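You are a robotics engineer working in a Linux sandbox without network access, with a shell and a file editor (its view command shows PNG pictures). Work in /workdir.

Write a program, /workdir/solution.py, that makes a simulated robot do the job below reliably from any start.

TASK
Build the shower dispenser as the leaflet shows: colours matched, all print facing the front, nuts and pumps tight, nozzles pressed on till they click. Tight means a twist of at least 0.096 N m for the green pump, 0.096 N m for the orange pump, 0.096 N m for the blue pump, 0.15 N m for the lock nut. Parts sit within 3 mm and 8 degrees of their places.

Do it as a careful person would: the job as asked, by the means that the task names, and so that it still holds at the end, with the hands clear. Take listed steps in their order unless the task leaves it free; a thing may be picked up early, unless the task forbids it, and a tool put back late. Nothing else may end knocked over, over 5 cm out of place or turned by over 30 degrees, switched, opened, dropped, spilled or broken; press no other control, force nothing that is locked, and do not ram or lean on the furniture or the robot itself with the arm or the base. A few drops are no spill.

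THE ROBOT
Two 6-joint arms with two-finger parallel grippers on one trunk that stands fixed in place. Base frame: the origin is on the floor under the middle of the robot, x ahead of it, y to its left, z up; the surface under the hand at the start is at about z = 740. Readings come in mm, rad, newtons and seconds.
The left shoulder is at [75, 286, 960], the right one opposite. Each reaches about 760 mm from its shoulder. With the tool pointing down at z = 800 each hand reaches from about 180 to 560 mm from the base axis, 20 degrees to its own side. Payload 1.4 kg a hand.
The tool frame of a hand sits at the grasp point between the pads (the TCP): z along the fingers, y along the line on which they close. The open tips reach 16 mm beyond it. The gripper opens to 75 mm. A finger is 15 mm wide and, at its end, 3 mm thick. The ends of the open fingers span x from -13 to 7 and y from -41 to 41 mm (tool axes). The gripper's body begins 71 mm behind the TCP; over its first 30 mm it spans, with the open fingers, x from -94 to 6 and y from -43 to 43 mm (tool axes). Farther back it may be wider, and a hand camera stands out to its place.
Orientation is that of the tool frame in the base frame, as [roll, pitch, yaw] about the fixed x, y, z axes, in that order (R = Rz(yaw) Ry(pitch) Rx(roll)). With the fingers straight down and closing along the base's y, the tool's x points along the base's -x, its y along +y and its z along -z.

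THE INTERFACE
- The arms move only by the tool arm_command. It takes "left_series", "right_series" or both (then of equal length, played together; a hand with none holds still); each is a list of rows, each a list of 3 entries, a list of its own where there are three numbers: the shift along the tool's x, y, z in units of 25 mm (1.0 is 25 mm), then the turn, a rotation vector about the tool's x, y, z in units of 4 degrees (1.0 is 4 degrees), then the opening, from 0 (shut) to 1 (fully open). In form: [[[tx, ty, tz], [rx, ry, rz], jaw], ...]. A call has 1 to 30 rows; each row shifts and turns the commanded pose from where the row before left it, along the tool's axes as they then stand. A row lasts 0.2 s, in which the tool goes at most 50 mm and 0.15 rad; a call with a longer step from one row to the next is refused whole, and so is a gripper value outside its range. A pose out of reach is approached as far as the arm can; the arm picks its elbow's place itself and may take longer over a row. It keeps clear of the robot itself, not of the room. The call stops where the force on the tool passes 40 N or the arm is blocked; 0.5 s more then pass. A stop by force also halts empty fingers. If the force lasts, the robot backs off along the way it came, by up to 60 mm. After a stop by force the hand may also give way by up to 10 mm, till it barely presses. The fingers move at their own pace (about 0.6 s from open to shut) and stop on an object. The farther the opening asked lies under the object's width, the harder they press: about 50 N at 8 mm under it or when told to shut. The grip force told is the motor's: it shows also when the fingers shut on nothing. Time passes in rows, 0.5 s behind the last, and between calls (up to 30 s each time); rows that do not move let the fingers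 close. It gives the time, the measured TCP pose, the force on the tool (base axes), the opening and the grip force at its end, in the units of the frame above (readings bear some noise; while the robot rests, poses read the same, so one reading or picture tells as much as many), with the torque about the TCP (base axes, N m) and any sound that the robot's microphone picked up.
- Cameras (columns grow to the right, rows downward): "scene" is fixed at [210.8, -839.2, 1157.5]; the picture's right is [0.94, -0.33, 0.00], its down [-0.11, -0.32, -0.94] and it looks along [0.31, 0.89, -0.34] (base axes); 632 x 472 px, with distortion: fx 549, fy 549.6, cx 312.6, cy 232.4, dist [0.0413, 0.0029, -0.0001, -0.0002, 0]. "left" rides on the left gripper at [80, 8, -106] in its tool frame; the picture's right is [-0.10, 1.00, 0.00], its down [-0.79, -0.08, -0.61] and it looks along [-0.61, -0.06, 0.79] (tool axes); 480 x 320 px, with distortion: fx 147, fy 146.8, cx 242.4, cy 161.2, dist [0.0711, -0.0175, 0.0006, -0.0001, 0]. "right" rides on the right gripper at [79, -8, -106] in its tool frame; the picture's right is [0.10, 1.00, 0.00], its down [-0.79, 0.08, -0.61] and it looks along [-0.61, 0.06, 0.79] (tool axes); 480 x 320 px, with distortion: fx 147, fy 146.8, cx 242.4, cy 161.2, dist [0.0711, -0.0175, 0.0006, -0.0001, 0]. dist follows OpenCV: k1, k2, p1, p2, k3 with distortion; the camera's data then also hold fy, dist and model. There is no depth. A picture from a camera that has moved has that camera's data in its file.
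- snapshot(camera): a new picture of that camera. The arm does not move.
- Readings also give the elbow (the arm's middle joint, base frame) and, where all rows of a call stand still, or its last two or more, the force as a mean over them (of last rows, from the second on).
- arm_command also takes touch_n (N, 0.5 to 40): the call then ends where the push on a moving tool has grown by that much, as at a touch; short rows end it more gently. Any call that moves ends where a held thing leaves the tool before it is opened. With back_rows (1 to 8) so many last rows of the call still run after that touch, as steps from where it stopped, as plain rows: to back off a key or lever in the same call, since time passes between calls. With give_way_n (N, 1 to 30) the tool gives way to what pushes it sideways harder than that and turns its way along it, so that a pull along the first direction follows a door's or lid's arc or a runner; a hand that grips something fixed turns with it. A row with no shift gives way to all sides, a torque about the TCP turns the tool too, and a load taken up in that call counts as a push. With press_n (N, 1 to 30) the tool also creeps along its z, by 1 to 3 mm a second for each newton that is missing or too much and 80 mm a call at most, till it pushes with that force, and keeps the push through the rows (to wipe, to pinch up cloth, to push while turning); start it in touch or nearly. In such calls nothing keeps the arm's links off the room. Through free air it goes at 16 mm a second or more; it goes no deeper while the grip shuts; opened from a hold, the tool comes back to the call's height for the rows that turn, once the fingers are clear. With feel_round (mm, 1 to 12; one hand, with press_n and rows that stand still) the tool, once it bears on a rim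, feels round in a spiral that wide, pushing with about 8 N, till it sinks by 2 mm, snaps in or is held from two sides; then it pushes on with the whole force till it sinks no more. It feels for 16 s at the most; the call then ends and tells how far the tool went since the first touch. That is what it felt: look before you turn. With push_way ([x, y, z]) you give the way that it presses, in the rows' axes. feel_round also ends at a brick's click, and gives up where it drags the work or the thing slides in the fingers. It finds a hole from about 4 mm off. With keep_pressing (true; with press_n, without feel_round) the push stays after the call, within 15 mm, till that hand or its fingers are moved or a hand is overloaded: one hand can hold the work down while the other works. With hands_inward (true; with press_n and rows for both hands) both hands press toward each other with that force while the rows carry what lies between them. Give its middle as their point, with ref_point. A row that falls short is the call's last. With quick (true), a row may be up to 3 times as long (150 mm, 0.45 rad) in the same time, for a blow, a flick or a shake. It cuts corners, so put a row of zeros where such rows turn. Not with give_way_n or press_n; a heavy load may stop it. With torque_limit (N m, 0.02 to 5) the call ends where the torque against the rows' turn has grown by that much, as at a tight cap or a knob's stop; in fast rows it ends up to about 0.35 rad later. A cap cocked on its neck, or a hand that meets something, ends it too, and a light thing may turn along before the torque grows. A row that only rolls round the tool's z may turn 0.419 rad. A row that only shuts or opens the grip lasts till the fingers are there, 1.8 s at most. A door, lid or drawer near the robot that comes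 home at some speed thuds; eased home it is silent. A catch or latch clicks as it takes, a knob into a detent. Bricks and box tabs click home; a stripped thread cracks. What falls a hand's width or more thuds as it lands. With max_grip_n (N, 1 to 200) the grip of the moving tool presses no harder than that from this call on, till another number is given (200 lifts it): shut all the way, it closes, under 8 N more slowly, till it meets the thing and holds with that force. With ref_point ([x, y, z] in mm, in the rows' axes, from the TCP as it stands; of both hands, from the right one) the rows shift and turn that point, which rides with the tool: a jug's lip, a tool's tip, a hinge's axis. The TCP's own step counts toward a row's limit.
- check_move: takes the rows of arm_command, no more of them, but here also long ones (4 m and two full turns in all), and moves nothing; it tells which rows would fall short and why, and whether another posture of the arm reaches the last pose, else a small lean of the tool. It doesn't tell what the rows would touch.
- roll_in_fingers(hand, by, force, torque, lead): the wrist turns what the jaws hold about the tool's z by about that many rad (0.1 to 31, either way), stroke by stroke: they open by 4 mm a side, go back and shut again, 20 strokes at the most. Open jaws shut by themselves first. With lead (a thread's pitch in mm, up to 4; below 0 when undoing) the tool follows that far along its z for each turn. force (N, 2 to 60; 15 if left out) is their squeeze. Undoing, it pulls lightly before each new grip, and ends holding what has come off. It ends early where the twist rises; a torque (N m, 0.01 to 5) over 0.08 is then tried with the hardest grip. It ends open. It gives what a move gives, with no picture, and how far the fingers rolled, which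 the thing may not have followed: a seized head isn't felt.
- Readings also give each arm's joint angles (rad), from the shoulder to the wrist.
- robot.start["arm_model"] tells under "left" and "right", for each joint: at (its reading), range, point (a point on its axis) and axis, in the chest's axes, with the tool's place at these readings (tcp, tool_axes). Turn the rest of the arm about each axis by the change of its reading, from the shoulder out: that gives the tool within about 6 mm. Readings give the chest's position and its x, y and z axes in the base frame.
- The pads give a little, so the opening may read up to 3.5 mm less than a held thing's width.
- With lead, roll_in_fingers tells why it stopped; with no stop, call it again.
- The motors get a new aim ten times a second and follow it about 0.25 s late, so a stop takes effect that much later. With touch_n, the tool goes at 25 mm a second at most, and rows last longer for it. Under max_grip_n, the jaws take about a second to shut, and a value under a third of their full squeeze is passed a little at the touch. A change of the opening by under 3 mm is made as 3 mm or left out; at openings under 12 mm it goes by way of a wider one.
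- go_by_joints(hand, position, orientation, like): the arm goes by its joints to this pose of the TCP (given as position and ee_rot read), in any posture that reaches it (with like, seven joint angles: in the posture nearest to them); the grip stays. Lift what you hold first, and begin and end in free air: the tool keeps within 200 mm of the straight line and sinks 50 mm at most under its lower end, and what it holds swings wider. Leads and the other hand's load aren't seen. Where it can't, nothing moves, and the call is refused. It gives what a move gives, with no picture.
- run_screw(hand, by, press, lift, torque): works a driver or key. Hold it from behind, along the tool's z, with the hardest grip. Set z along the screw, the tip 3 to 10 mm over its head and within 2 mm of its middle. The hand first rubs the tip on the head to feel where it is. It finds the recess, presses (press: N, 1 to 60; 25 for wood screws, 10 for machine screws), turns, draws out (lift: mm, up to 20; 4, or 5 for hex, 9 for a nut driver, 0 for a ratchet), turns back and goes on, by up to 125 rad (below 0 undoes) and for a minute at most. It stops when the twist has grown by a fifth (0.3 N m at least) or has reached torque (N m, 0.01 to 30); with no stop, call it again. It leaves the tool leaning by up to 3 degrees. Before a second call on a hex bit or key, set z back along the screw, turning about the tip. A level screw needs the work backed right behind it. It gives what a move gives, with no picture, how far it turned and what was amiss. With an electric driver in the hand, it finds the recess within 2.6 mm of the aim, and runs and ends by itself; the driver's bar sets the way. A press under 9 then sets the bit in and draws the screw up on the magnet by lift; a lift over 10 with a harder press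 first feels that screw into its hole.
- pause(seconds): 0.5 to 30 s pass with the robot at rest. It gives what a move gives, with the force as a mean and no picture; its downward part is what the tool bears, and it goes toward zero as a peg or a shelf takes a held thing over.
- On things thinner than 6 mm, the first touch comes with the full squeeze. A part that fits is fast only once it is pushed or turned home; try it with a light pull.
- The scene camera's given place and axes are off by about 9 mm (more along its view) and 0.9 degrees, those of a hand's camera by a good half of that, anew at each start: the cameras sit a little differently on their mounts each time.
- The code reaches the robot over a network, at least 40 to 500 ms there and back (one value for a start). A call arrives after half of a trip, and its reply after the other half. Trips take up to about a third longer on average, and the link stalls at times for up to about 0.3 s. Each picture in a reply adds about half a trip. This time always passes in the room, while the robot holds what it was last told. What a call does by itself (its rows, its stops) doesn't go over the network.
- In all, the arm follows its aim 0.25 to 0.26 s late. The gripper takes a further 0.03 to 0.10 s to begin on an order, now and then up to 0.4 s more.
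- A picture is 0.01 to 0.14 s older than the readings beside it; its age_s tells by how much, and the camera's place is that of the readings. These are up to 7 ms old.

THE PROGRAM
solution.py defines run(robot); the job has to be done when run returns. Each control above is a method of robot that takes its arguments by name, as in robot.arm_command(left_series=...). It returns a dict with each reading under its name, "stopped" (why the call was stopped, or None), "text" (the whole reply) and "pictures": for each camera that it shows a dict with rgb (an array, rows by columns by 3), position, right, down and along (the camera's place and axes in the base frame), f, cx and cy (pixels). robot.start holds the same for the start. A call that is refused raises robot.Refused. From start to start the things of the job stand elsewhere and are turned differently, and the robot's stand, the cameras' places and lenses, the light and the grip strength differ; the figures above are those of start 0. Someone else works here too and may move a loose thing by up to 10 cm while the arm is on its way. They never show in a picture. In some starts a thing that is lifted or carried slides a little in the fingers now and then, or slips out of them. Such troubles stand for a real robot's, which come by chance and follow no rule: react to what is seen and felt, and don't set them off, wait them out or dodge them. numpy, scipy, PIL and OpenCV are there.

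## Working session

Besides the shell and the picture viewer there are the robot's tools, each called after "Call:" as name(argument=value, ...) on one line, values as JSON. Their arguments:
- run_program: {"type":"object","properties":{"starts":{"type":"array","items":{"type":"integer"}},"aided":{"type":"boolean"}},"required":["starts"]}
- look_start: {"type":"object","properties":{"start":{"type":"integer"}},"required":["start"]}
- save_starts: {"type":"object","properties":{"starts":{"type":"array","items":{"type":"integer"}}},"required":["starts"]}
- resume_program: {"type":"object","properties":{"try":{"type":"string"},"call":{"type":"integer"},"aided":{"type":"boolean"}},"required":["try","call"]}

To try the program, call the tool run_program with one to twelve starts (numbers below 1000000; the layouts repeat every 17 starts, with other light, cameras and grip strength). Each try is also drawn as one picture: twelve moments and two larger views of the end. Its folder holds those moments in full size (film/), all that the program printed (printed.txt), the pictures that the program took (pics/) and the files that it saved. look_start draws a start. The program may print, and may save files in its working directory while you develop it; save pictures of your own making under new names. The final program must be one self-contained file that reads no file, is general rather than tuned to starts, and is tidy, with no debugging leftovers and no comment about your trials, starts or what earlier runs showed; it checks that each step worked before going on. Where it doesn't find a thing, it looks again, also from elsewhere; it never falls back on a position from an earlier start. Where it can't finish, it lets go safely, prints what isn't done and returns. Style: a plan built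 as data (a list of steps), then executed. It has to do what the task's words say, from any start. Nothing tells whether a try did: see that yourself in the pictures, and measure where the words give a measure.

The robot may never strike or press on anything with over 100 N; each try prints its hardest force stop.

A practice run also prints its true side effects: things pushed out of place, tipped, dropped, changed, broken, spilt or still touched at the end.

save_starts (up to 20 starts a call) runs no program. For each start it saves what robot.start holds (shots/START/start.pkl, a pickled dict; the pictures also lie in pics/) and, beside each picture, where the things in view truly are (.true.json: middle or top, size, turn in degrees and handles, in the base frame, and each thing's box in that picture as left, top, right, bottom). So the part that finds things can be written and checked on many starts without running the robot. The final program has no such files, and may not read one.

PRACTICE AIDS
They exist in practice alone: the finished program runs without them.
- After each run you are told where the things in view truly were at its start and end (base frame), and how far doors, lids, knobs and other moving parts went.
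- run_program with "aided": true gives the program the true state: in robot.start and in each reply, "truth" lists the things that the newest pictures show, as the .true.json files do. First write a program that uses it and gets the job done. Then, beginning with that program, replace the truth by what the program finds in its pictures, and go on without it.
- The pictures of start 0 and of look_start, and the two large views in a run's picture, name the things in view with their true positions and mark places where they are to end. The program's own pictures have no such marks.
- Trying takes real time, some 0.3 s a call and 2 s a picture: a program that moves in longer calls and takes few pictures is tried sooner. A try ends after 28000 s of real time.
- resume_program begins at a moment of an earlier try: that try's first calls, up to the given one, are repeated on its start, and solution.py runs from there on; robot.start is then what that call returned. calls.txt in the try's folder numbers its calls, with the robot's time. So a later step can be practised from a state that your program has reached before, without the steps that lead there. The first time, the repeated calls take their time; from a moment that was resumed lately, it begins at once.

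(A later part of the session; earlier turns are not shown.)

```bash
cd /workdir; cat src/f_picture.py src/g_map.py
```

```text
# ---------------------------------------------------------------- pictures

HUES = {"table": (0.14, -0.33), "grey": (0.05, -0.13), "wood": (0.31, -0.56),
        "green": (-0.42, -0.54), "orange": (0.56, -0.92), "blue": (-0.33, 0.27)}
SHADES = np.array([(1.13, 1, 0.72), (1.02, 1, 0.92), (1.02, 1, 0.92), (1, 1, 1), (1.45, 1, 0.52),
                   (0.5, 1, 0.5), (2.1, 1, 0.28), (0.55, 1, 1.6)])
COARSE = 3


def hue_of(rgb):
    logs = np.log(cv2.GaussianBlur(rgb.astype(np.float32), (0, 0), 0.6) + 2)
    return logs[..., ::2] - logs[..., 1:2]


def table_tint(rgb):
    """The gains that give the table its usual hue in this camera."""
    hues, mode = hue_of(rgb).reshape(-1, 2), np.array(HUES["table"])
    for radius in (0.2, 0.12, 0.08, 0.05, 0.05):
        mode = np.median(hues[norm(hues - mode) < radius], 0)
    return np.exp(np.insert(HUES["table"] - mode, 1, 0)).astype(np.float32)


def contrast(first, second):
    """Colour weights that rise from one paint to the other, or zeros where the sign is open."""
    if "black" in (first, second):
        return np.full(3, ((first == "black") - (second == "black")) / 3)
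    if first == second or not {first, second} & set(COLOURS):
        return np.zeros(3)
    return unit(unit(SHADES[PAINTS.index(second)]) - unit(SHADES[PAINTS.index(first)]))


CONTRASTS = np.array([[contrast(first, second) for second in PAINTS] for first in PAINTS])


def sample(image, pixels, mode=cv2.INTER_LINEAR, **options):
    count, width = pixels.size // 2, 1024
    flat = np.zeros((count + width - count % width, 2), np.float32)
    flat[:count] = pixels.reshape(-1, 2)
    values = cv2.remap(image, flat.reshape(-1, width, 2), None, mode, **options)
    return values.reshape(-1, *image.shape[2:])[:count].reshape(pixels.shape[:-1] + image.shape[2:])


class Picture:
    """One picture of a hand's camera, with its lens and the arm's posture at that moment."""

    def __init__(self, data, arm):
        self.arm, self.hand = arm, hand_shape(arm.side, arm.opening)
        self.q = joints_for(arm.root, camera_pose(data) @ inverse(arm.mount))
        self.raw = np.asarray(data["rgb"], np.uint8)
        self.size = np.array(self.raw.shape[1::-1])
        self.focal = np.array([data["f"], data.get("fy", data["f"])])
        self.centre = np.array([data["cx"], data["cy"]])
        self.dist = np.asarray(data.get("dist", np.zeros(5)), float)
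        self.likeness = self.sort_paints(self.raw * arm.tint)
        self.place()

    def place(self):
        self.pose, self.tool = self.arm.camera_at(self.q), self.arm.tool_at(self.q)

    def sort_paints(self, rgb):
        """For each paint, how much each pixel looks like it, from -100 to 100."""
        hues = hue_of(rgb)
        gaps = {name: norm(hues - np.float32(hue)) for name, hue in HUES.items()}
        lead = {name: (np.min([gaps[other] for other in gaps if other != name], 0) - gaps[name]) / 0.08
                for name in gaps}
        lead["orange"] = np.minimum(-0.58 - hues[..., 1], hues[..., 0] - 0.25) / 0.08
        lead["blue"] = (hues[..., 1] - hues[..., 0] + 0.03) / 0.1
        level = np.median(rgb[..., 1][lead["table"] > 0.5]) if (lead["table"] > 0.5).any() else 170
        light = rgb.max(-1) / level
        for colour in (*COLOURS, "wood"):
            lead[colour] = np.minimum(lead[colour], (light - 0.1) / 0.08)
        lead["black"] = (0.42 - light) / 0.15
        lead["grey"] = np.maximum(lead["grey"], (0.15 - light) / 0.08)
        self.gain = self.arm.tint * np.float32(170 / level)
        return {name: (100 * np.clip(value, -1, 1)).astype(np.int8) for name, value in lead.items()}

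    def distort(self, flat):
        k1, k2, p1, p2, k3 = self.dist
        x, y = flat[..., 0], flat[..., 1]
        r2 = x * x + y * y
        held = np.minimum(r2, 4.0)
        radial = 1 + held * (k1 + held * (k2 + held * k3))
        return np.stack([x * radial + 2 * p1 * x * y + p2 * (r2 + 2 * x * x),
                         y * radial + p1 * (r2 + 2 * y * y) + 2 * p2 * x * y], -1)

    def pixels(self, points):
        local = (points - self.pose[:3, 3]) @ self.pose[:3, :3]
        flat = local[..., :2] / np.maximum(local[..., 2:], 1.0)
        flat /= np.maximum(norm(flat)[..., None] / 6, 1)
        return self.distort(flat) * self.focal + self.centre

    def rays(self, pixels):
        flat = seen = (pixels - self.centre) / self.focal
        for _ in range(6):
            flat = flat + seen - self.distort(flat)
        return unit(np.concatenate([flat, np.ones_like(flat[..., :1])], -1)) @ self.pose[:3, :3].T

    def shows(self, pixels, margin=4):
        return ((pixels >= margin) & (pixels <= self.size - 1 - margin)).all(-1)

    def cast(self, pixels, things):
        """What the hand and these things put at these pixels: distance, paint, and whether it is the hand."""
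        rays = self.rays(pixels).reshape(-1, 3)
        depth, paint, hand = np.full(len(rays), 5000.0), np.zeros(len(rays), int), np.zeros(len(rays), bool)
        for shape, pose in [(thing.kind, thing.pose) for thing in things] + [(self.hand, self.tool)]:
            far, painted = shape.cast(apply(inverse(pose), self.pose[:3, 3]), rays @ pose[:3, :3])
            nearer = far < depth
            depth[nearer], paint[nearer], hand[nearer] = far[nearer], painted[nearer], shape is self.hand
        return [value.reshape(pixels.shape[:-1]) for value in (depth, paint, hand)]

    def edge_offsets(self, pixels, normals, contrasts, ridges, reach):
        """Along each normal: where the picture has a line of the kind expected, and how clear it is."""
        steps = np.arange(-np.ceil(3 * reach) - 2.5, np.ceil(3 * reach) + 2.6, 0.5)
        line, along = pixels[:, None] + normals[:, None] * steps[:, None], normals[:, None, ::-1] * [1, -1]
        rgb = self.raw * self.gain
        profile = sum(sample(rgb, line + k * along, borderMode=cv2.BORDER_REPLICATE) for k in (-1, 0, 1)) / 3
        rise = profile[:, 5:-3] - profile[:, 3:-5]
        answer = np.where(contrasts.any(1)[:, None], (rise * contrasts[:, None]).sum(-1), 0.4 * norm(rise))
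        answer[ridges] = 0.5 * (profile[:, 4:-4] - (profile[:, 8:] + profile[:, :-8]) / 2)[ridges].mean(-1)
        before, here, after, steps = answer[:, :-2], answer[:, 1:-1], answer[:, 2:], steps[5:-5]
        merit = ((here >= before) & (here > after)) * np.maximum(here, 0) * np.exp(-(steps / reach) ** 2 / 2)
        best = np.arange(len(pixels)), merit.argmax(1)
        bend = np.minimum(before[best] - 2 * here[best] + after[best], -1e-6)
        offsets = steps[best[1]] + np.clip(0.25 * (before[best] - after[best]) / bend, -0.25, 0.25)
        return offsets, (merit[best] > 0) * here[best] ** 2 / (here[best] ** 2 + 12)


class Backdrop:
    """A picture together with what the hand and the known things hide or explain in it."""

    def __init__(self, picture, things):
        self.picture = picture
        cells = grid(*[np.arange(COARSE // 2, size + COARSE, COARSE) for size in picture.size[::-1]])[:, ::-1]
        depth, paint, _ = picture.cast(cells.reshape(-1, len(np.unique(cells[:, 0])), 2), things)
        self.depth, self.paint = cv2.erode(depth.astype(np.float32), np.ones((3, 3))), paint
        self.maps = {}

    def enlarged(self, coarse):
        width, height = self.picture.size
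        return coarse.repeat(COARSE, 0).repeat(COARSE, 1)[:height, :width]

    def open_map(self, paint):
        """A paint's likeness, with zeros where a known thing has that paint."""
        if paint not in self.maps:
            alike = [PAINTS.index(name) for name in (("steel", "white", "black") if paint == "grey" else [paint])]
            taken = cv2.dilate(np.isin(self.paint, alike).astype(np.uint8), np.ones((3, 3)))
            likeness = self.picture.likeness[paint]
            if paint == "orange":
                wooden = self.enlarged(self.paint == PAINTS.index("wood"))
                likeness = np.where(wooden, np.minimum(likeness, -self.picture.likeness["wood"]), likeness)
            self.maps[paint] = (likeness * self.enlarged(taken == 0)).astype(np.int16)
        return self.maps[paint]

    def evidence(self, kind, poses):
        """For each pose: how well the marks' outlines agree with the picture, and how much of them is in view."""
        total, eyes = np.zeros((2, len(poses))), apply(inverse(poses), self.picture.pose[:3, 3])
        for mark in kind.marks:
            facing = mark.faces @ eyes.T > (mark.faces * mark.points).sum(-1)[..., None]
            point, pose = np.nonzero(facing[0] != facing[1])
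            placed = np.einsum("nij,...nj->...ni", poses[pose, :3, :3], mark.probes[:, :, point], optimize=True)
            pixels = self.picture.pixels((placed + poses[pose, :3, 3]).astype(np.float32))
            distance = norm(eyes[pose] - mark.points[point])
            free = sample(self.depth, pixels / COARSE - 0.33, mode=cv2.INTER_NEAREST) > distance - 12
            inside, outside = sample(self.open_map(mark.paint), pixels) * free / 100
            seen = (inside != 0) & (outside != 0)
            weights = mark.lengths[point] * np.minimum(1, 250 / distance) * mark.share
            weights /= np.bincount(pose, mark.lengths[point], len(poses))[pose]
            for row, values in zip(total, (seen * (inside - outside) / 2, seen)):
                row += np.bincount(pose, weights * values.mean(0), len(poses))
        return total


# ---------------------------------------------------------------- the map

RESTING = np.array([8, 8, 0.2, 0.002, 0.002, 0.15])
LOOSE = np.array([8, 8, 6, 0.2, 0.2, 0.2])
MODEL_ERROR = np.diag(np.array([0.2, 0.2, 0.2, 0.002, 0.002, 0.002]) ** 2)
HALO = 0.3      # pixels by which all outlines of a thing may seem too wide or too narrow
Edges = namedtuple("Edges", "points ways weights contrasts ridges outward")


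class Map:
    """Where the things are and how the arms truly lie, estimated together in one Kalman filter."""

    def __init__(self, start):
        self.arms = [Arm(name, start, k * ARM_SPREAD.size) for k, name in enumerate(("left", "right"))]
        self.things = make_things(2 * ARM_SPREAD.size)
        self.spread = np.diag(np.r_[np.tile(ARM_SPREAD.ravel(), 2), np.ones(6 * len(self.things))] ** 2)
        self.random = np.random.default_rng(0)

    def known(self, *without):
        return [thing for thing in self.things.values() if thing.known and thing not in without]

    def put(self, thing, pose, spread, parent=None):
        """Takes the thing to be at this pose, to within this spread in its parent's axes."""
        thing.parent, thing.known = parent, True
        thing.local = pose if parent is None else inverse(parent.pose) @ pose
        self.spread[thing.slot, :] = self.spread[:, thing.slot] = 0
        self.loosen(thing, spread)

    def loosen(self, thing, spread):
        self.spread[thing.slot, thing.slot] += np.square(spread)

    def effects(self, node):
        """How each unknown shifts and turns a thing or a tool, about the room's origin."""
        matrix = np.zeros((6, len(self.spread)))
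        if isinstance(node, Arm):
            matrix[:, node.slot] = node.effects(node.tool_at, node.q)
        elif node is not None:
            axes = np.eye(3) if node.parent is None else node.parent.pose[:3, :3]
            matrix = self.effects(node.parent)
            matrix[:, node.slot] = lever(-node.pose[:3, 3]) @ np.kron(np.eye(2), axes)
        return matrix

    def absorb(self, change):
        for arm in self.arms:
            arm.errors = arm.errors + change[arm.slot].reshape(ARM_SPREAD.shape)
        for thing in self.known():
            thing.local = nudged(thing.local, change[thing.slot])

    def enter(self, picture):
        """Forgets what held only for the posture of this arm's last picture."""
        arm = picture.arm
        keep, slot = np.exp(-norm(picture.q - arm.last_look) / 0.7), arm.slot.reshape(-1, 6)[WOBBLE]
        arm.last_look = picture.q
        arm.errors[WOBBLE] *= keep
        self.spread[slot, :] *= keep
        self.spread[:, slot] *= keep
        self.spread[slot, slot] += (1 - keep ** 2) * ARM_SPREAD[WOBBLE] ** 2
        picture.place()

    # ------------------------------------------------------------ searching by paint

    def best_pose(self, kind, backdrops, poses, jitter):
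        """The pose that agrees best with the pictures, starting from these; and its score, at most 1."""
        for scale in (0.5, 0.3, 0.17, 0.1, 0):
            agreement, seen = np.sum([backdrop.evidence(kind, poses) for backdrop in backdrops], 0)
            scores = agreement / (seen + 0.2 * np.sqrt(len(backdrops)))
            order = np.argsort(-scores)[:12]
            best = poses[order[0]], scores[order[0]]
            steps = scale * self.random.standard_normal((25, len(order), 6)) @ jitter
            steps[0] = 0
            centred = poses[order] @ frame(kind.middle)
            poses = (nudged(centred, steps) @ frame(-kind.middle)).reshape(-1, 4, 4)
        return best

    def search(self, thing, backdrops, rest_):
        """Looks all over the pictures for the thing in one of its ways of resting."""
        mark, spots = thing.kind.marks[0], [np.zeros((0, 3))]
        centre = apply(rest_, mark.centre)
        for backdrop in backdrops:
            rays = backdrop.picture.rays(np.argwhere(backdrop.open_map(mark.paint)[::2, ::2] > 50)[:, ::-1] * 2.0)
            eye, rays = backdrop.picture.pose[:3, 3], rays[rays[:, 2] < -0.1]
            points = eye + rays * (centre[2] - eye[2]) / rays[:, 2:]
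            spots.append(points[(np.abs(points[:, :2] - [550, 0]) < [400, 680]).all(1)])
        cells, votes = np.unique((np.vstack(spots) / 8).round() * 8 * [1, 1, 0], axis=0, return_counts=True)
        if not len(cells):
            return None, 0
        count = int(np.clip(12 * len(cells), 200, 2500))
        chosen = cells[self.random.choice(len(cells), count, p=np.sqrt(votes) / np.sqrt(votes).sum())]
        poses = frame(chosen, about(Z, self.random.uniform(0, 2 * np.pi, count))) @ frame(-centre * [1, 1, 0]) @ rest_
        jitter = np.diag([8 + thing.kind.radius / 5, 8 + thing.kind.radius / 5, 0, 0, 0, 0.6])
        pose, _ = self.best_pose(thing.kind, backdrops, poses, jitter)
        turned = nudged(pose @ frame(mark.centre), np.outer(np.arange(0, 360, 7.5) * DEG, np.eye(6)[5]))
        return self.best_pose(thing.kind, backdrops, turned @ frame(-mark.centre), jitter / 4)

    # ------------------------------------------------------------ measuring by edges

    def edge_points(self, picture, thing):
        """Points along those lines of the thing that show in the picture."""
        pose, eye = thing.pose, picture.pose[:3, 3]
        start, end, styles = thing.kind.lines(apply(inverse(pose), eye))
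        lengths = np.minimum(norm(picture.pixels(apply(pose, start)) - picture.pixels(apply(pose, end))), 300) / 2.5
        counts = np.maximum(lengths.round(), 1).astype(int)
        points, line = subdivide(start, end, counts)
        ways, styles, weights = unit(end - start)[line], styles[line], np.minimum(lengths / counts, 1)[line]
        pixels, normals, _ = self.edge_geometry(picture, pose, points, ways)
        probes = pixels + normals * np.array([0, -0.7, 0.7, -2.5, 2.5])[:, None, None]
        depth, paint, hand = picture.cast(np.clip(probes, -50, picture.size + 50), self.known())
        keep = picture.shows(pixels) & (depth[0] > norm(apply(pose, points) - eye) - 0.8)
        keep &= (hand[1:3] == hand[3:]).all(0)
        keep &= (paint[1] != paint[2]) | (styles != Shape.EDGE) | (paint[1] == PAINTS.index("steel"))
        outward = np.sign(depth[2] - depth[1]) * (np.abs(depth[2] - depth[1]) > 8) * (styles == Shape.EDGE)
        values = points, ways, weights, CONTRASTS[paint[1], paint[2]], styles == Shape.RIDGE, outward
        return Edges(*[value[keep] for value in values])

    @staticmethod
    def edge_geometry(picture, pose, points, ways):
        """Pixels and normals of edge points, and how a step of the thing moves them along the normals."""
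        placed = apply(pose, points)
        pixels = picture.pixels(placed)
        slopes = (picture.pixels(placed + 0.01 * np.eye(3)[:, None]) - pixels) / 0.01
        normals = unit(np.einsum("kna,nk->na", slopes, ways @ pose[:3, :3].T))[:, ::-1] * [1, -1]
        pull = np.einsum("kna,na->nk", slopes, normals)
        return pixels, normals, np.c_[pull, np.cross(placed - pose[:3, 3], pull)]

    def fit(self, picture, thing, prior):
        """Moves the thing onto its edges in the picture; gives the fit's quality and its normal equations."""
        expected = thing.pose
        to_local = np.eye(4) if thing.parent is None else inverse(thing.parent.pose)
        edges = self.edge_points(picture, thing)
        if edges.weights.sum() < 6:
            return None
        slopes = self.edge_geometry(picture, expected, edges.points, edges.ways)[2]
        doubt = np.sqrt(((slopes @ prior) * slopes).sum(1).mean())
        if doubt > 2:
            at_middle = lever(thing.middle - expected[:3, 3])
            jitter = 1.3 * np.linalg.cholesky(at_middle @ prior @ at_middle.T + 1e-9 * np.eye(6)).T
            steps = self.random.standard_normal((int(min(40 * doubt ** 2, 1200)), 6)) @ jitter
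            poses = nudged(expected @ frame(thing.kind.middle), steps) @ frame(-thing.kind.middle)
            backdrop = Backdrop(picture, self.known(thing))
            thing.local = to_local @ self.best_pose(thing.kind, [backdrop], poses, jitter)[0]
        prior = np.pad(prior, (0, 1)) + np.diag([0] * 6 + [HALO ** 2])
        for k, reach in enumerate([3, 3, 2, 2, 1.3, 1.3, 0.9, 0.9][0 if doubt > 2 else 3 if doubt > 0.9 else 5:]):
            if doubt > 0.9 and k % 2 == (doubt <= 2):
                edges = self.edge_points(picture, thing)
                if edges.weights.sum() < 6:
                    return None
            pixels, normals, slopes = self.edge_geometry(picture, thing.pose, edges.points, edges.ways)
            offsets, clarity = picture.edge_offsets(pixels, normals, edges.contrasts, edges.ridges, reach)
            slopes, step = np.c_[slopes, edges.outward], np.r_[step_between(expected, thing.pose), 0]
            offsets += slopes @ step
            trust = clarity * edges.weights / np.sqrt(1 + edges.weights.sum() / 60) / (0.55 * reach) ** 2
            for _ in range(4):
                weighted = slopes.T * trust / (1 + ((offsets - slopes @ step) / (0.8 * reach)) ** 2) ** 2
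                information, pull = weighted @ slopes, weighted @ offsets
                step = np.linalg.solve(np.eye(7) + prior @ information, prior @ pull)
            thing.local = to_local @ nudged(expected, step[:6])
        self.halo = step[6]
        quality = (clarity * edges.weights) @ (np.abs(offsets - slopes @ step) < 0.8) / edges.weights.sum()
        shared = information[:6, 6] / (information[6, 6] + HALO ** -2)
        return quality, edges.weights.sum(), information[:6, :6] - np.outer(shared, information[6, :6]), pull[:6] - shared * pull[6]

    def measure(self, picture, thing, least=0.42):
        """Corrects the map by the thing's edges. Gives the fit's quality, or None if too little is in view."""
        if not len(thing.kind.edges) or not picture.shows(picture.pixels(thing.middle), -100):
            return None
        link = self.effects(thing)
        link[:, picture.arm.slot] -= picture.arm.effects(picture.arm.camera_at, picture.q)
        link = lever(thing.pose[:3, 3]) @ link
        prior, before = link @ self.spread @ link.T, thing.local
        result = self.fit(picture, thing, prior + MODEL_ERROR)
        thing.local = before
        if result is None:
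            return None
        quality, count, information, pull = result
        damping = np.linalg.inv(np.eye(6) + information @ (prior + MODEL_ERROR))
        surprise = (damping @ pull) @ (prior + MODEL_ERROR) @ (damping @ pull)
        self.last_fit = quality, count, surprise, self.halo
        if quality >= least and surprise < 40:
            gain = self.spread @ link.T @ damping
            self.spread -= gain @ information @ link @ self.spread
            self.spread = (self.spread + self.spread.T) / 2
            self.absorb(gain @ pull)
            picture.place()
            return quality
        return 0.0

    def take_in(self, picture, *wanted):
        """Measures the known things in a picture, these first; gives the quality of each one's fit."""
        self.enter(picture)
        others = sorted(self.known(*wanted), key=lambda thing: -len(thing.kind.marks) * thing.kind.radius)
        fits = {thing: self.measure(picture, thing, 0.45 if thing in wanted else 0.6) for thing in [*wanted, *others]}
        for thing in fits:
            if fits[thing] and thing.kind.printed:
                self.read_print(picture, thing)
        return fits

    def read_print(self, picture, thing):
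        """Counts pale spots on the thing's sides, and turns its frame so that the print is on the front."""
        turns, patch = thing.kind.printed
        sides = thing.pose @ turns
        points = apply(sides, patch)
        pixels, to_eye = picture.pixels(points), picture.pose[:3, 3] - points
        seen = picture.shows(pixels) & (picture.cast(pixels, self.known())[0] > norm(to_eye) - 2)
        seen &= (unit(to_eye) * -sides[:, None, :3, 1]).sum(-1) > 0.3
        pale = sample(picture.likeness[thing.name.split()[0]].astype(np.int16), pixels) < 0
        thing.paleness = thing.paleness + np.c_[(pale & seen).sum(1), seen.sum(1)]
        best = np.argmax((thing.paleness[:, 0] + 3) / (thing.paleness[:, 1] + 10))
        thing.local, thing.paleness = thing.local @ turns[best], np.roll(thing.paleness, -best, 0)

    def find(self, thing, pictures, least=0.3, rests=None):
        """Searches the pictures for a thing and checks it by its edges; says whether it is known now."""
        thing.known, thing.paleness = False, 0
        for picture in pictures:
            picture.place()
        backdrops = [Backdrop(picture, self.known()) for picture in pictures]
        for k, rest_ in enumerate(thing.kind.rests[:rests]):
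            pose, score = self.search(thing, backdrops, rest_)
            self.last_score = score
            if score < least:
                continue
            self.put(thing, pose, LOOSE if k else RESTING if len(pictures) > 1 else RESTING * [3, 3, 1, 1, 1, 1])
            fits = []
            for picture in sorted(pictures, key=lambda picture: norm(picture.pose[:3, 3] - thing.middle)):
                self.enter(picture)
                fits.append(self.measure(picture, thing, 0.55))
                if fits[-1] and thing.kind.printed:
                    self.read_print(picture, thing)
            fits = [fit for fit in fits if fit is not None]
            self.last_fits = fits
            if not len(thing.kind.edges) or (fits and np.mean(np.array(fits) > 0) >= 0.4):
                return True
            thing.known = False
        return False
```

```bash
cd /workdir; cat src/h_space.py src/i_rig.py src/j_carry.py
```

```text
# ---------------------------------------------------------------- free space

PLATFORM_EDGE, PLATFORM_TOP = 168.0, 865.0


@functools.lru_cache(40)
def hand_skin(side, opening):
    """Points on the hand, closer together towards the fingertips."""
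    solids = hand_shape(side, opening).solids
    return np.vstack([solid.skin(5 if solid.centre[2] > -20 else 9) for solid in solids]).astype(np.float32)


@functools.cache
def kind_skin(kind):
    return np.vstack([solid.skin(7) for solid in kind.solids]).astype(np.float32)


class Space:
    """A height map of the things on the table, widened by several margins."""
    CELL, CORNER, CELLS = 2.0, np.array([60.0, -760.0]), np.array([450, 760])
    MARGINS = np.array([1, 3, 6, 10, 16, 50])

    def __init__(self, things):
        height = np.zeros(self.CELLS, np.float32)
        height[:int((PLATFORM_EDGE - self.CORNER[0]) / self.CELL)] = PLATFORM_TOP
        for thing in things:
            for solid in thing.kind.solids:
                self.stamp(height, solid, thing.pose)
        self.maps = []
        for margin in self.MARGINS:
            disc = cv2.getStructuringElement(cv2.MORPH_ELLIPSE, [2 * int(margin / self.CELL) + 1] * 2)
            self.maps.append(cv2.dilate(height, disc) + np.float32(margin))
        self.maps = np.array(self.maps).reshape(len(self.MARGINS), -1)

    def stamp(self, height, solid, pose):
        corners = (apply(pose, solid.corners)[:, :2] - self.CORNER) / self.CELL
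        low, high = np.clip([corners.min(0) - 1, corners.max(0) + 2], 0, self.CELLS).astype(int)
        cells = grid(np.arange(low[0], high[0]), np.arange(low[1], high[1]))
        planes = solid.planes @ inverse(pose)
        outside = ((cells + 0.5) * self.CELL + self.CORNER) @ planes[:, :2].T + planes[:, 3] - 0.8
        level = -outside / np.where(np.abs(planes[:, 2]) < 1e-6, 1e-6, planes[:, 2])
        top = np.where(planes[:, 2] > -1e-6, level, np.inf).min(1)
        there = top > np.where(planes[:, 2] > -1e-6, TABLE, level).max(1)
        np.maximum.at(height, tuple(cells[there].T), top[there] - 0.8)

    def cells(self, points):
        cells = np.clip((points[..., :2] - self.CORNER) / self.CELL, 0, self.CELLS - 1).astype(np.int32)
        return cells[..., 0] * self.CELLS[1] + cells[..., 1]

    def room(self, poses, points):
        """For each pose, the widest margin that these points keep; 0 where they touch."""
        room = np.zeros(len(poses))
        for rows in np.array_split(np.arange(len(poses)), 1 + len(poses) // 200):
            placed = apply(poses[rows].astype(np.float32), points)
            cells, z = self.cells(placed), placed[..., 2]
            clear = z.min(1, initial=np.inf) > TABLE + 0.8
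            for margin, height in zip(self.MARGINS[:-1], self.maps):
                clear[clear] = (z[clear] > height[cells[clear]]).all(1)
                room[rows[clear]] = margin
        return room

    def arm_room(self, arm, q, points):
        """The same for postures of an arm, with its wrist and forearm."""
        joints = chain(arm.root, q)[1]
        links = np.stack([joints[:, 4], joints[:, 3], joints[:, 2:4].mean(1)], 1)
        clear = (links[..., 2] > np.maximum(self.maps[-1][self.cells(links)], TABLE + 50)).all(1)
        return self.room(arm.tool_at(q), points) * clear

    def route(self, arm, start, goal, points):
        """Postures to pass from one posture to another with these points of the hand and its load."""
        @functools.cache
        def room_between(a, b):
            a, b = np.array(a), np.array(b)
            q = np.linspace(a, b, 2 + int(np.abs(b - a) @ [500, 450, 350, 250, 200, 150] / 14))
            return self.arm_room(arm, q[1:], points).min()

        def ways_out(q):
            pose = arm.tool_at(q)
            inward = unit((arm.root - pose[:3, 3]) * [1, 1, 0])
            moves = grid([0, 35, 70, 110, 160, 220], [0, 50, 120, -60])
            found = arm.joints_for(shifted(pose, moves[:, :1] * Z + moves[:, 1:] * inward))
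            return [q, *found[1:][leeway(found[1:]) > 0.04]]

        ends = np.maximum(self.arm_room(arm, np.array([start, goal]), points), 0)
        hubs = [[], *[[np.r_[yaw, HOME[1:5], roll]] for yaw, roll in ((start[0], start[5]), (goal[0], goal[5]))]]
        routes = [np.array([start, a, *hub, b, goal]) for a in ways_out(start) for b in ways_out(goal) for hub in hubs]
        routes.sort(key=lambda route: norm(np.diff(route, axis=0) * [4, 4, 3, 2, 2, 1]).sum())
        for margin in (16, 10, 6, 3):
            for route in routes:
                needs = [min(margin, ends[0]), *[margin] * (len(route) - 3), min(margin, ends[1])]
                if all(norm(b - a) < 1e-9 or room_between(tuple(a), tuple(b)) >= need
                       for a, b, need in zip(route, route[1:], needs)):
                    return [b for a, b in zip(route, route[1:]) if norm(b - a) > 1e-9]
        raise Trouble(f"no free way for the {arm.name} arm")


# ---------------------------------------------------------------- moving and looking

def push(force=(0, 0, 0), torque=(0, 0, 0)):
    return np.r_[force, torque].astype(float)


class Rig:
    """The robot's controls, with the soft joints' lag made up for."""

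    def __init__(self, robot):
        self.robot, self.map = robot, Map(robot.start)
        self.arms, self.things = self.map.arms, self.map.things
        self.clicked, self.picture = False, None

    def call(self, control, **arguments):
        try:
            reply = getattr(self.robot, control)(**arguments)
        except self.robot.Refused as refusal:
            raise Trouble(f"{control} was refused: {refusal}") from None
        for arm in self.arms:
            arm.read(reply)
        self.clicked |= "click" in reply["text"]
        return reply["stopped"]

    def held(self, arm):
        return next((thing for thing in self.map.known() if thing.parent is arm), None)

    def look(self, arm, *wanted):
        """Takes a picture and corrects the map by it; says whether all wanted things were where expected."""
        self.picture = Picture(self.robot.snapshot(camera=arm.name)["pictures"][arm.name], arm)
        arm.q = self.picture.q
        fits = self.map.take_in(self.picture, *wanted)
        return all(fits[thing] for thing in wanted)

    def send(self, arm, aims, **options):
        """Sends one row for each of these aims of the joints."""
        poses = chain(arm.root, np.array([arm.aim, *aims]))[0]
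        steps = inverse(poses[:-1]) @ poses[1:]
        rows = [[shift, rotation, arm.jaw] for shift, rotation in
                zip((steps[:, :3, 3] / 25).tolist(), (turn_of(steps) / (4 * DEG)).tolist())]
        for part in np.array_split(np.arange(len(rows)), 1 + (len(rows) - 1) // 30):
            stopped = self.call("arm_command", **{f"{arm.name}_series": rows[part[0]:part[-1] + 1]}, **options)
            if stopped:
                arm.aim, arm.astray = arm.q, True
                raise Trouble(f"the {arm.name} arm was stopped: {stopped}")
            arm.aim = aims[part[-1]]

    def rebase(self, arm):
        """Makes the robot's aim and the one reckoned here the same again."""
        pose = chain(arm.root, arm.q)[0]
        arm.aim, arm.astray = arm.q, False
        self.call("go_by_joints", hand=arm.name, position=pose[:3, 3].tolist(),
                  orientation=Rotation.from_matrix(pose[:3, :3]).as_euler("xyz").tolist())

    def lead(self, arm, path, wrench):
        """How far the aims must lie beyond the joints to exert this wrench at the pads and bear the load."""
        load = self.held(arm)
        weight = push(Z * load.kind.weight) if load else push()
        return load_torques(arm.root, path, wrench + weight, apply(chain(arm.root, path)[0], PAD)) / STIFFNESS

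    def follow(self, arm, path, lead):
        """Sends a path of joint angles with this lead, and puts in rows where a step would be too long."""
        aims = np.vstack([arm.aim, path + lead])
        poses = chain(arm.root, aims)[0]
        steps = step_between(poses[:-1], poses[1:])
        counts = np.maximum(norm(steps[:, :3]) / 47, norm(steps[:, 3:]) / 0.145).astype(int) + 1
        self.send(arm, np.vstack([np.linspace(a, b, n + 1)[1:] for a, b, n in zip(aims, aims[1:], counts)]))

    def drag_along(self, arm, path, wrench=push()):
        """Follows a path with the aims ahead by what the joints' friction takes."""
        rates = np.diff(np.vstack([arm.q, path]), axis=0)
        self.follow(arm, path, self.lead(arm, path, wrench) + FRICTION * np.tanh(rates / 0.0005))

    @staticmethod
    def pace(poses, speed):
        """Shares of the way along these poses, one for each row, with a soft start and stop."""
        steps = step_between(poses[:-1], poses[1:])
        rows = len(steps) * max(norm(steps[:, :3]).max() / (0.2 * speed), norm(steps[:, 3:]).max() / 0.135)
        count = int(rows + min(rows, 1.2)) + 1
        pace = np.minimum(np.minimum(np.arange(1, count + 1) / 1.7, np.arange(count, 0, -1) / 2.2), 1)
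        return np.cumsum(pace) / pace.sum()

    def drive(self, arm, goals, speed=215):
        """Moves the joints straight through these readings; speed is in mm a second."""
        legs = [start + np.outer(self.pace(chain(arm.root, np.linspace(start, end, 9))[0], speed), end - start)
                for start, end in zip([arm.q, *goals], goals)]
        if legs:
            self.drag_along(arm, np.vstack(legs))

    def line(self, arm, pose, shares):
        path = arm.joints_for(between(arm.pose, pose, shares))
        if leeway(path[-1]) < 0:
            raise Trouble(f"the {arm.name} arm cannot reach that far")
        return path

    def glide(self, arm, pose, speed=100, wrench=push()):
        """Moves the tool in a straight line."""
        self.drag_along(arm, self.line(arm, pose, self.pace(np.array([arm.pose, pose]), speed)), wrench)

    def ease(self, arm, pose, speed=40, wrench=push()):
        """Moves the tool in a straight line with a dying tremble, which frees the joints from their friction."""
        shares = np.r_[self.pace(np.array([arm.pose, pose]), speed), np.ones(4)]
        shares = np.r_[shares, np.ones(max(9 - len(shares), 0))]
        left = np.arange(len(shares))[::-1]
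        tremble = np.minimum(0.55 + 0.15 * left, 1.7) * (-1) ** left * (left > 0)
        path = self.line(arm, pose, shares)
        self.follow(arm, path, self.lead(arm, path, np.outer(shares, wrench)) + np.outer(tremble, FRICTION))

    def scrub(self, arm, pose, sideways, down):
        """Holds the aim at a pose and pushes down and all round in a spiral, with these forces."""
        angles = np.arange(14) * 2 * np.pi / 4.6
        swell = sideways * np.interp(np.arange(14), [0, 7, 10, 13], [0.4, 1, 1, 0])
        wrenches = np.c_[swell * np.cos(angles), swell * np.sin(angles), np.full(14, -down), np.zeros((14, 3))]
        path = np.tile(arm.joints_for(pose), (14, 1))
        self.follow(arm, path, self.lead(arm, path, wrenches))

    def relax(self, arm):
        """Aims the joints where they are, so that the hand pushes no more."""
        self.follow(arm, np.linspace(arm.aim, arm.q, 3)[1:], 0)

    def grip(self, arm, opening, newtons=200):
        arm.jaw = float(np.clip(opening / 75, 0, 1))
        self.send(arm, [arm.aim], max_grip_n=newtons)

    def skin(self, arm):
        """Points on the hand and on what it holds."""
        load = self.held(arm)
        points = hand_skin(arm.side, round(arm.opening if load else max(arm.opening, 75 * arm.jaw)))
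        return points if load is None else np.vstack([points, apply(load.local, kind_skin(load.kind))], dtype=np.float32)

    def space(self, *without):
        return Space([thing for thing in self.map.known(*without) if thing.parent not in self.arms])

    def travel(self, arm, goal):
        """Takes the other arm out of the way, and goes round all things to a posture."""
        other = self.arms[arm.side > 0]
        if np.abs(other.q - other.resting).max() > 0.1:
            self.drive(other, self.space().route(other, other.q, other.resting, self.skin(other)))
        self.drive(arm, self.space().route(arm, arm.q, goal, self.skin(arm)))


# ---------------------------------------------------------------- choosing grasps

TAKING_GAP, LEAVING_GAP, HOVER = 8.0, 4.0, 45.0
REGRASP_COST = 6.0
Carry = namedtuple("Carry", "arm grasp pose goal")


def strain(arm, tools, lift):
    """How awkward these tool poses are for the arm, there and that much higher; infinite out of reach."""
    q = arm.joints_for(np.array([tools, shifted(tools, lift * Z)]))
    margins = np.minimum(q - LOWEST, HIGHEST - q)
    cost = (2 * np.exp(-margins / 0.2).sum(-1) + 0.3 * q[..., 4] ** 2 + 0.1 * q[..., 5] ** 2).max(0)
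    camera_clear = apply(tools, [88, 0, -120])[..., 2] > TABLE + 24
    return np.where((margins.min((0, -1)) > 0.07) & camera_clear, cost, np.inf)


def crowding(room):
    """The cost of having no more room than this."""
    return np.select([room >= 10, room >= 6, room >= 3, room >= 1], [0, 0.2, 0.8, 3], np.inf)


def lift_for(space, kind, pose):
    """How far a thing must rise from a pose to be clear of all others."""
    lifts = np.arange(HOVER, 140, 10)
    return lifts[np.argmax(space.room(shifted(pose, np.outer(lifts, Z)), kind_skin(kind)) >= 10)]


def parking(space, kind, area, rests):
    """Poses on free spots of the table, spread over the area (two corners) and in all turns."""
    spots = grid(np.arange(max(area[0, 0], 270), min(area[1, 0], 540), 15), np.arange(*area[:, 1], 15))
    spots = spots[space.maps[-1][space.cells(spots)] < TABLE]
    chosen = []
    for spot in spots[np.argsort(np.abs(spots[:, 0] - 370) + 0.25 * np.abs(spots[:, 1]))]:
        if len(chosen) < 14 and all(norm(spot - other) > 75 for other in chosen):
            chosen.append(spot)
    poses = np.array([frame([*spot, 0], about(Z, yaw)) @ frame(-apply(rest_, kind.middle) * [1, 1, 0]) @ rest_
                      for spot in chosen for yaw in np.arange(12) * 30 * DEG for rest_ in rests]).reshape(-1, 4, 4)
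    return poses[space.room(shifted(poses, 2 * Z), kind_skin(kind)) >= 16]


class Carrier:
    """Finds the cheapest chain of carries that takes a thing to one of its goals, by way of the table."""

    def __init__(self, arms, space, thing, goals, parks, goal_costs=0.0):
        self.space, self.thing, self.goals = space, thing, len(goals)
        self.holds = [(arm, grasp) for arm in arms for grasp in thing.kind.grasps]
        self.in_hand = thing.parent in arms
        if self.in_hand:
            self.holds.append((thing.parent, Grasp(inverse(thing.local), thing.parent.opening, 0.0)))
        self.poses = np.concatenate([[thing.pose], goals, parks])
        self.grasps = np.array([grasp.pose for _, grasp in self.holds])
        self.costs = np.tile([grasp.cost / 2 for _, grasp in self.holds], (len(self.poses), 1))
        self.costs[1:1 + self.goals] += np.reshape(goal_costs, (-1, 1))
        lifts = [lift_for(space, thing.kind, pose) for pose in self.poses[:2]]
        lifts = [lifts[0]] + [lifts[1]] * self.goals + [HOVER] * len(parks)
        for arm in arms:
            columns = np.flatnonzero([holder is arm for holder, _ in self.holds])
            for costs, pose, lift in zip(self.costs, self.poses, lifts):
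                costs[columns] += strain(arm, pose @ self.grasps[columns], lift)
        self.checked = np.zeros(self.costs.shape, bool)
        if self.in_hand:
            self.costs[0], self.costs[0, -1], self.checked[0] = np.inf, 0, True

    def check(self, row, column):
        """Adds the cost of crowding at a pose, for this hold and the best others of its kind."""
        arm, width = self.holds[column][0], self.holds[column][1].width
        alike = np.array([holder is arm and grasp.width == width for holder, grasp in self.holds])
        columns = np.flatnonzero(alike & ~self.checked[row] & np.isfinite(self.costs[row]))
        gap = LEAVING_GAP if 0 < row <= self.goals else TAKING_GAP
        q = arm.joints_for(self.poses[row] @ self.grasps[columns])
        self.costs[row, columns] += crowding(self.space.arm_room(arm, q, hand_skin(arm.side, round(width + 2 * gap))))
        self.checked[row, columns] = True

    def cheapest(self):
        """The cheapest chain by the costs known so far, as rows and columns: take, set, take, ... set."""
        totals, origins = [self.costs[0]], []
        for _ in range(3):
            arrivals = self.costs + totals[-1]
            departures = self.costs + arrivals.min(1)[:, None] + REGRASP_COST
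            departures[:1 + self.goals] = departures[:, len(self.holds) - self.in_hand:] = np.inf
            totals.append(departures.min(0))
            origins.append((departures.argmin(0), arrivals.argmin(1)))
        ends = np.array(totals)[:, None] + self.costs[1:1 + self.goals]
        stage, goal, column = np.unravel_index(ends.argmin(), ends.shape)
        if not np.isfinite(ends.min()):
            return None
        links = [(goal + 1, column)]
        for rows, columns in origins[:stage][::-1]:
            row = rows[column]
            links, column = [(row, columns[row]), (row, column), *links], columns[row]
        return [(0, column), *links]

    def first_carry(self):
        """The first carry of the cheapest chain that has room; its goal is None if it ends on the way."""
        while links := self.cheapest():
            unchecked = [link for link in links if not self.checked[link]]
            if not unchecked:
                row, column = links[1]
                return Carry(*self.holds[column], self.poses[row], row - 1 if row <= self.goals else None)
            self.check(*unchecked[0])
        return None
```

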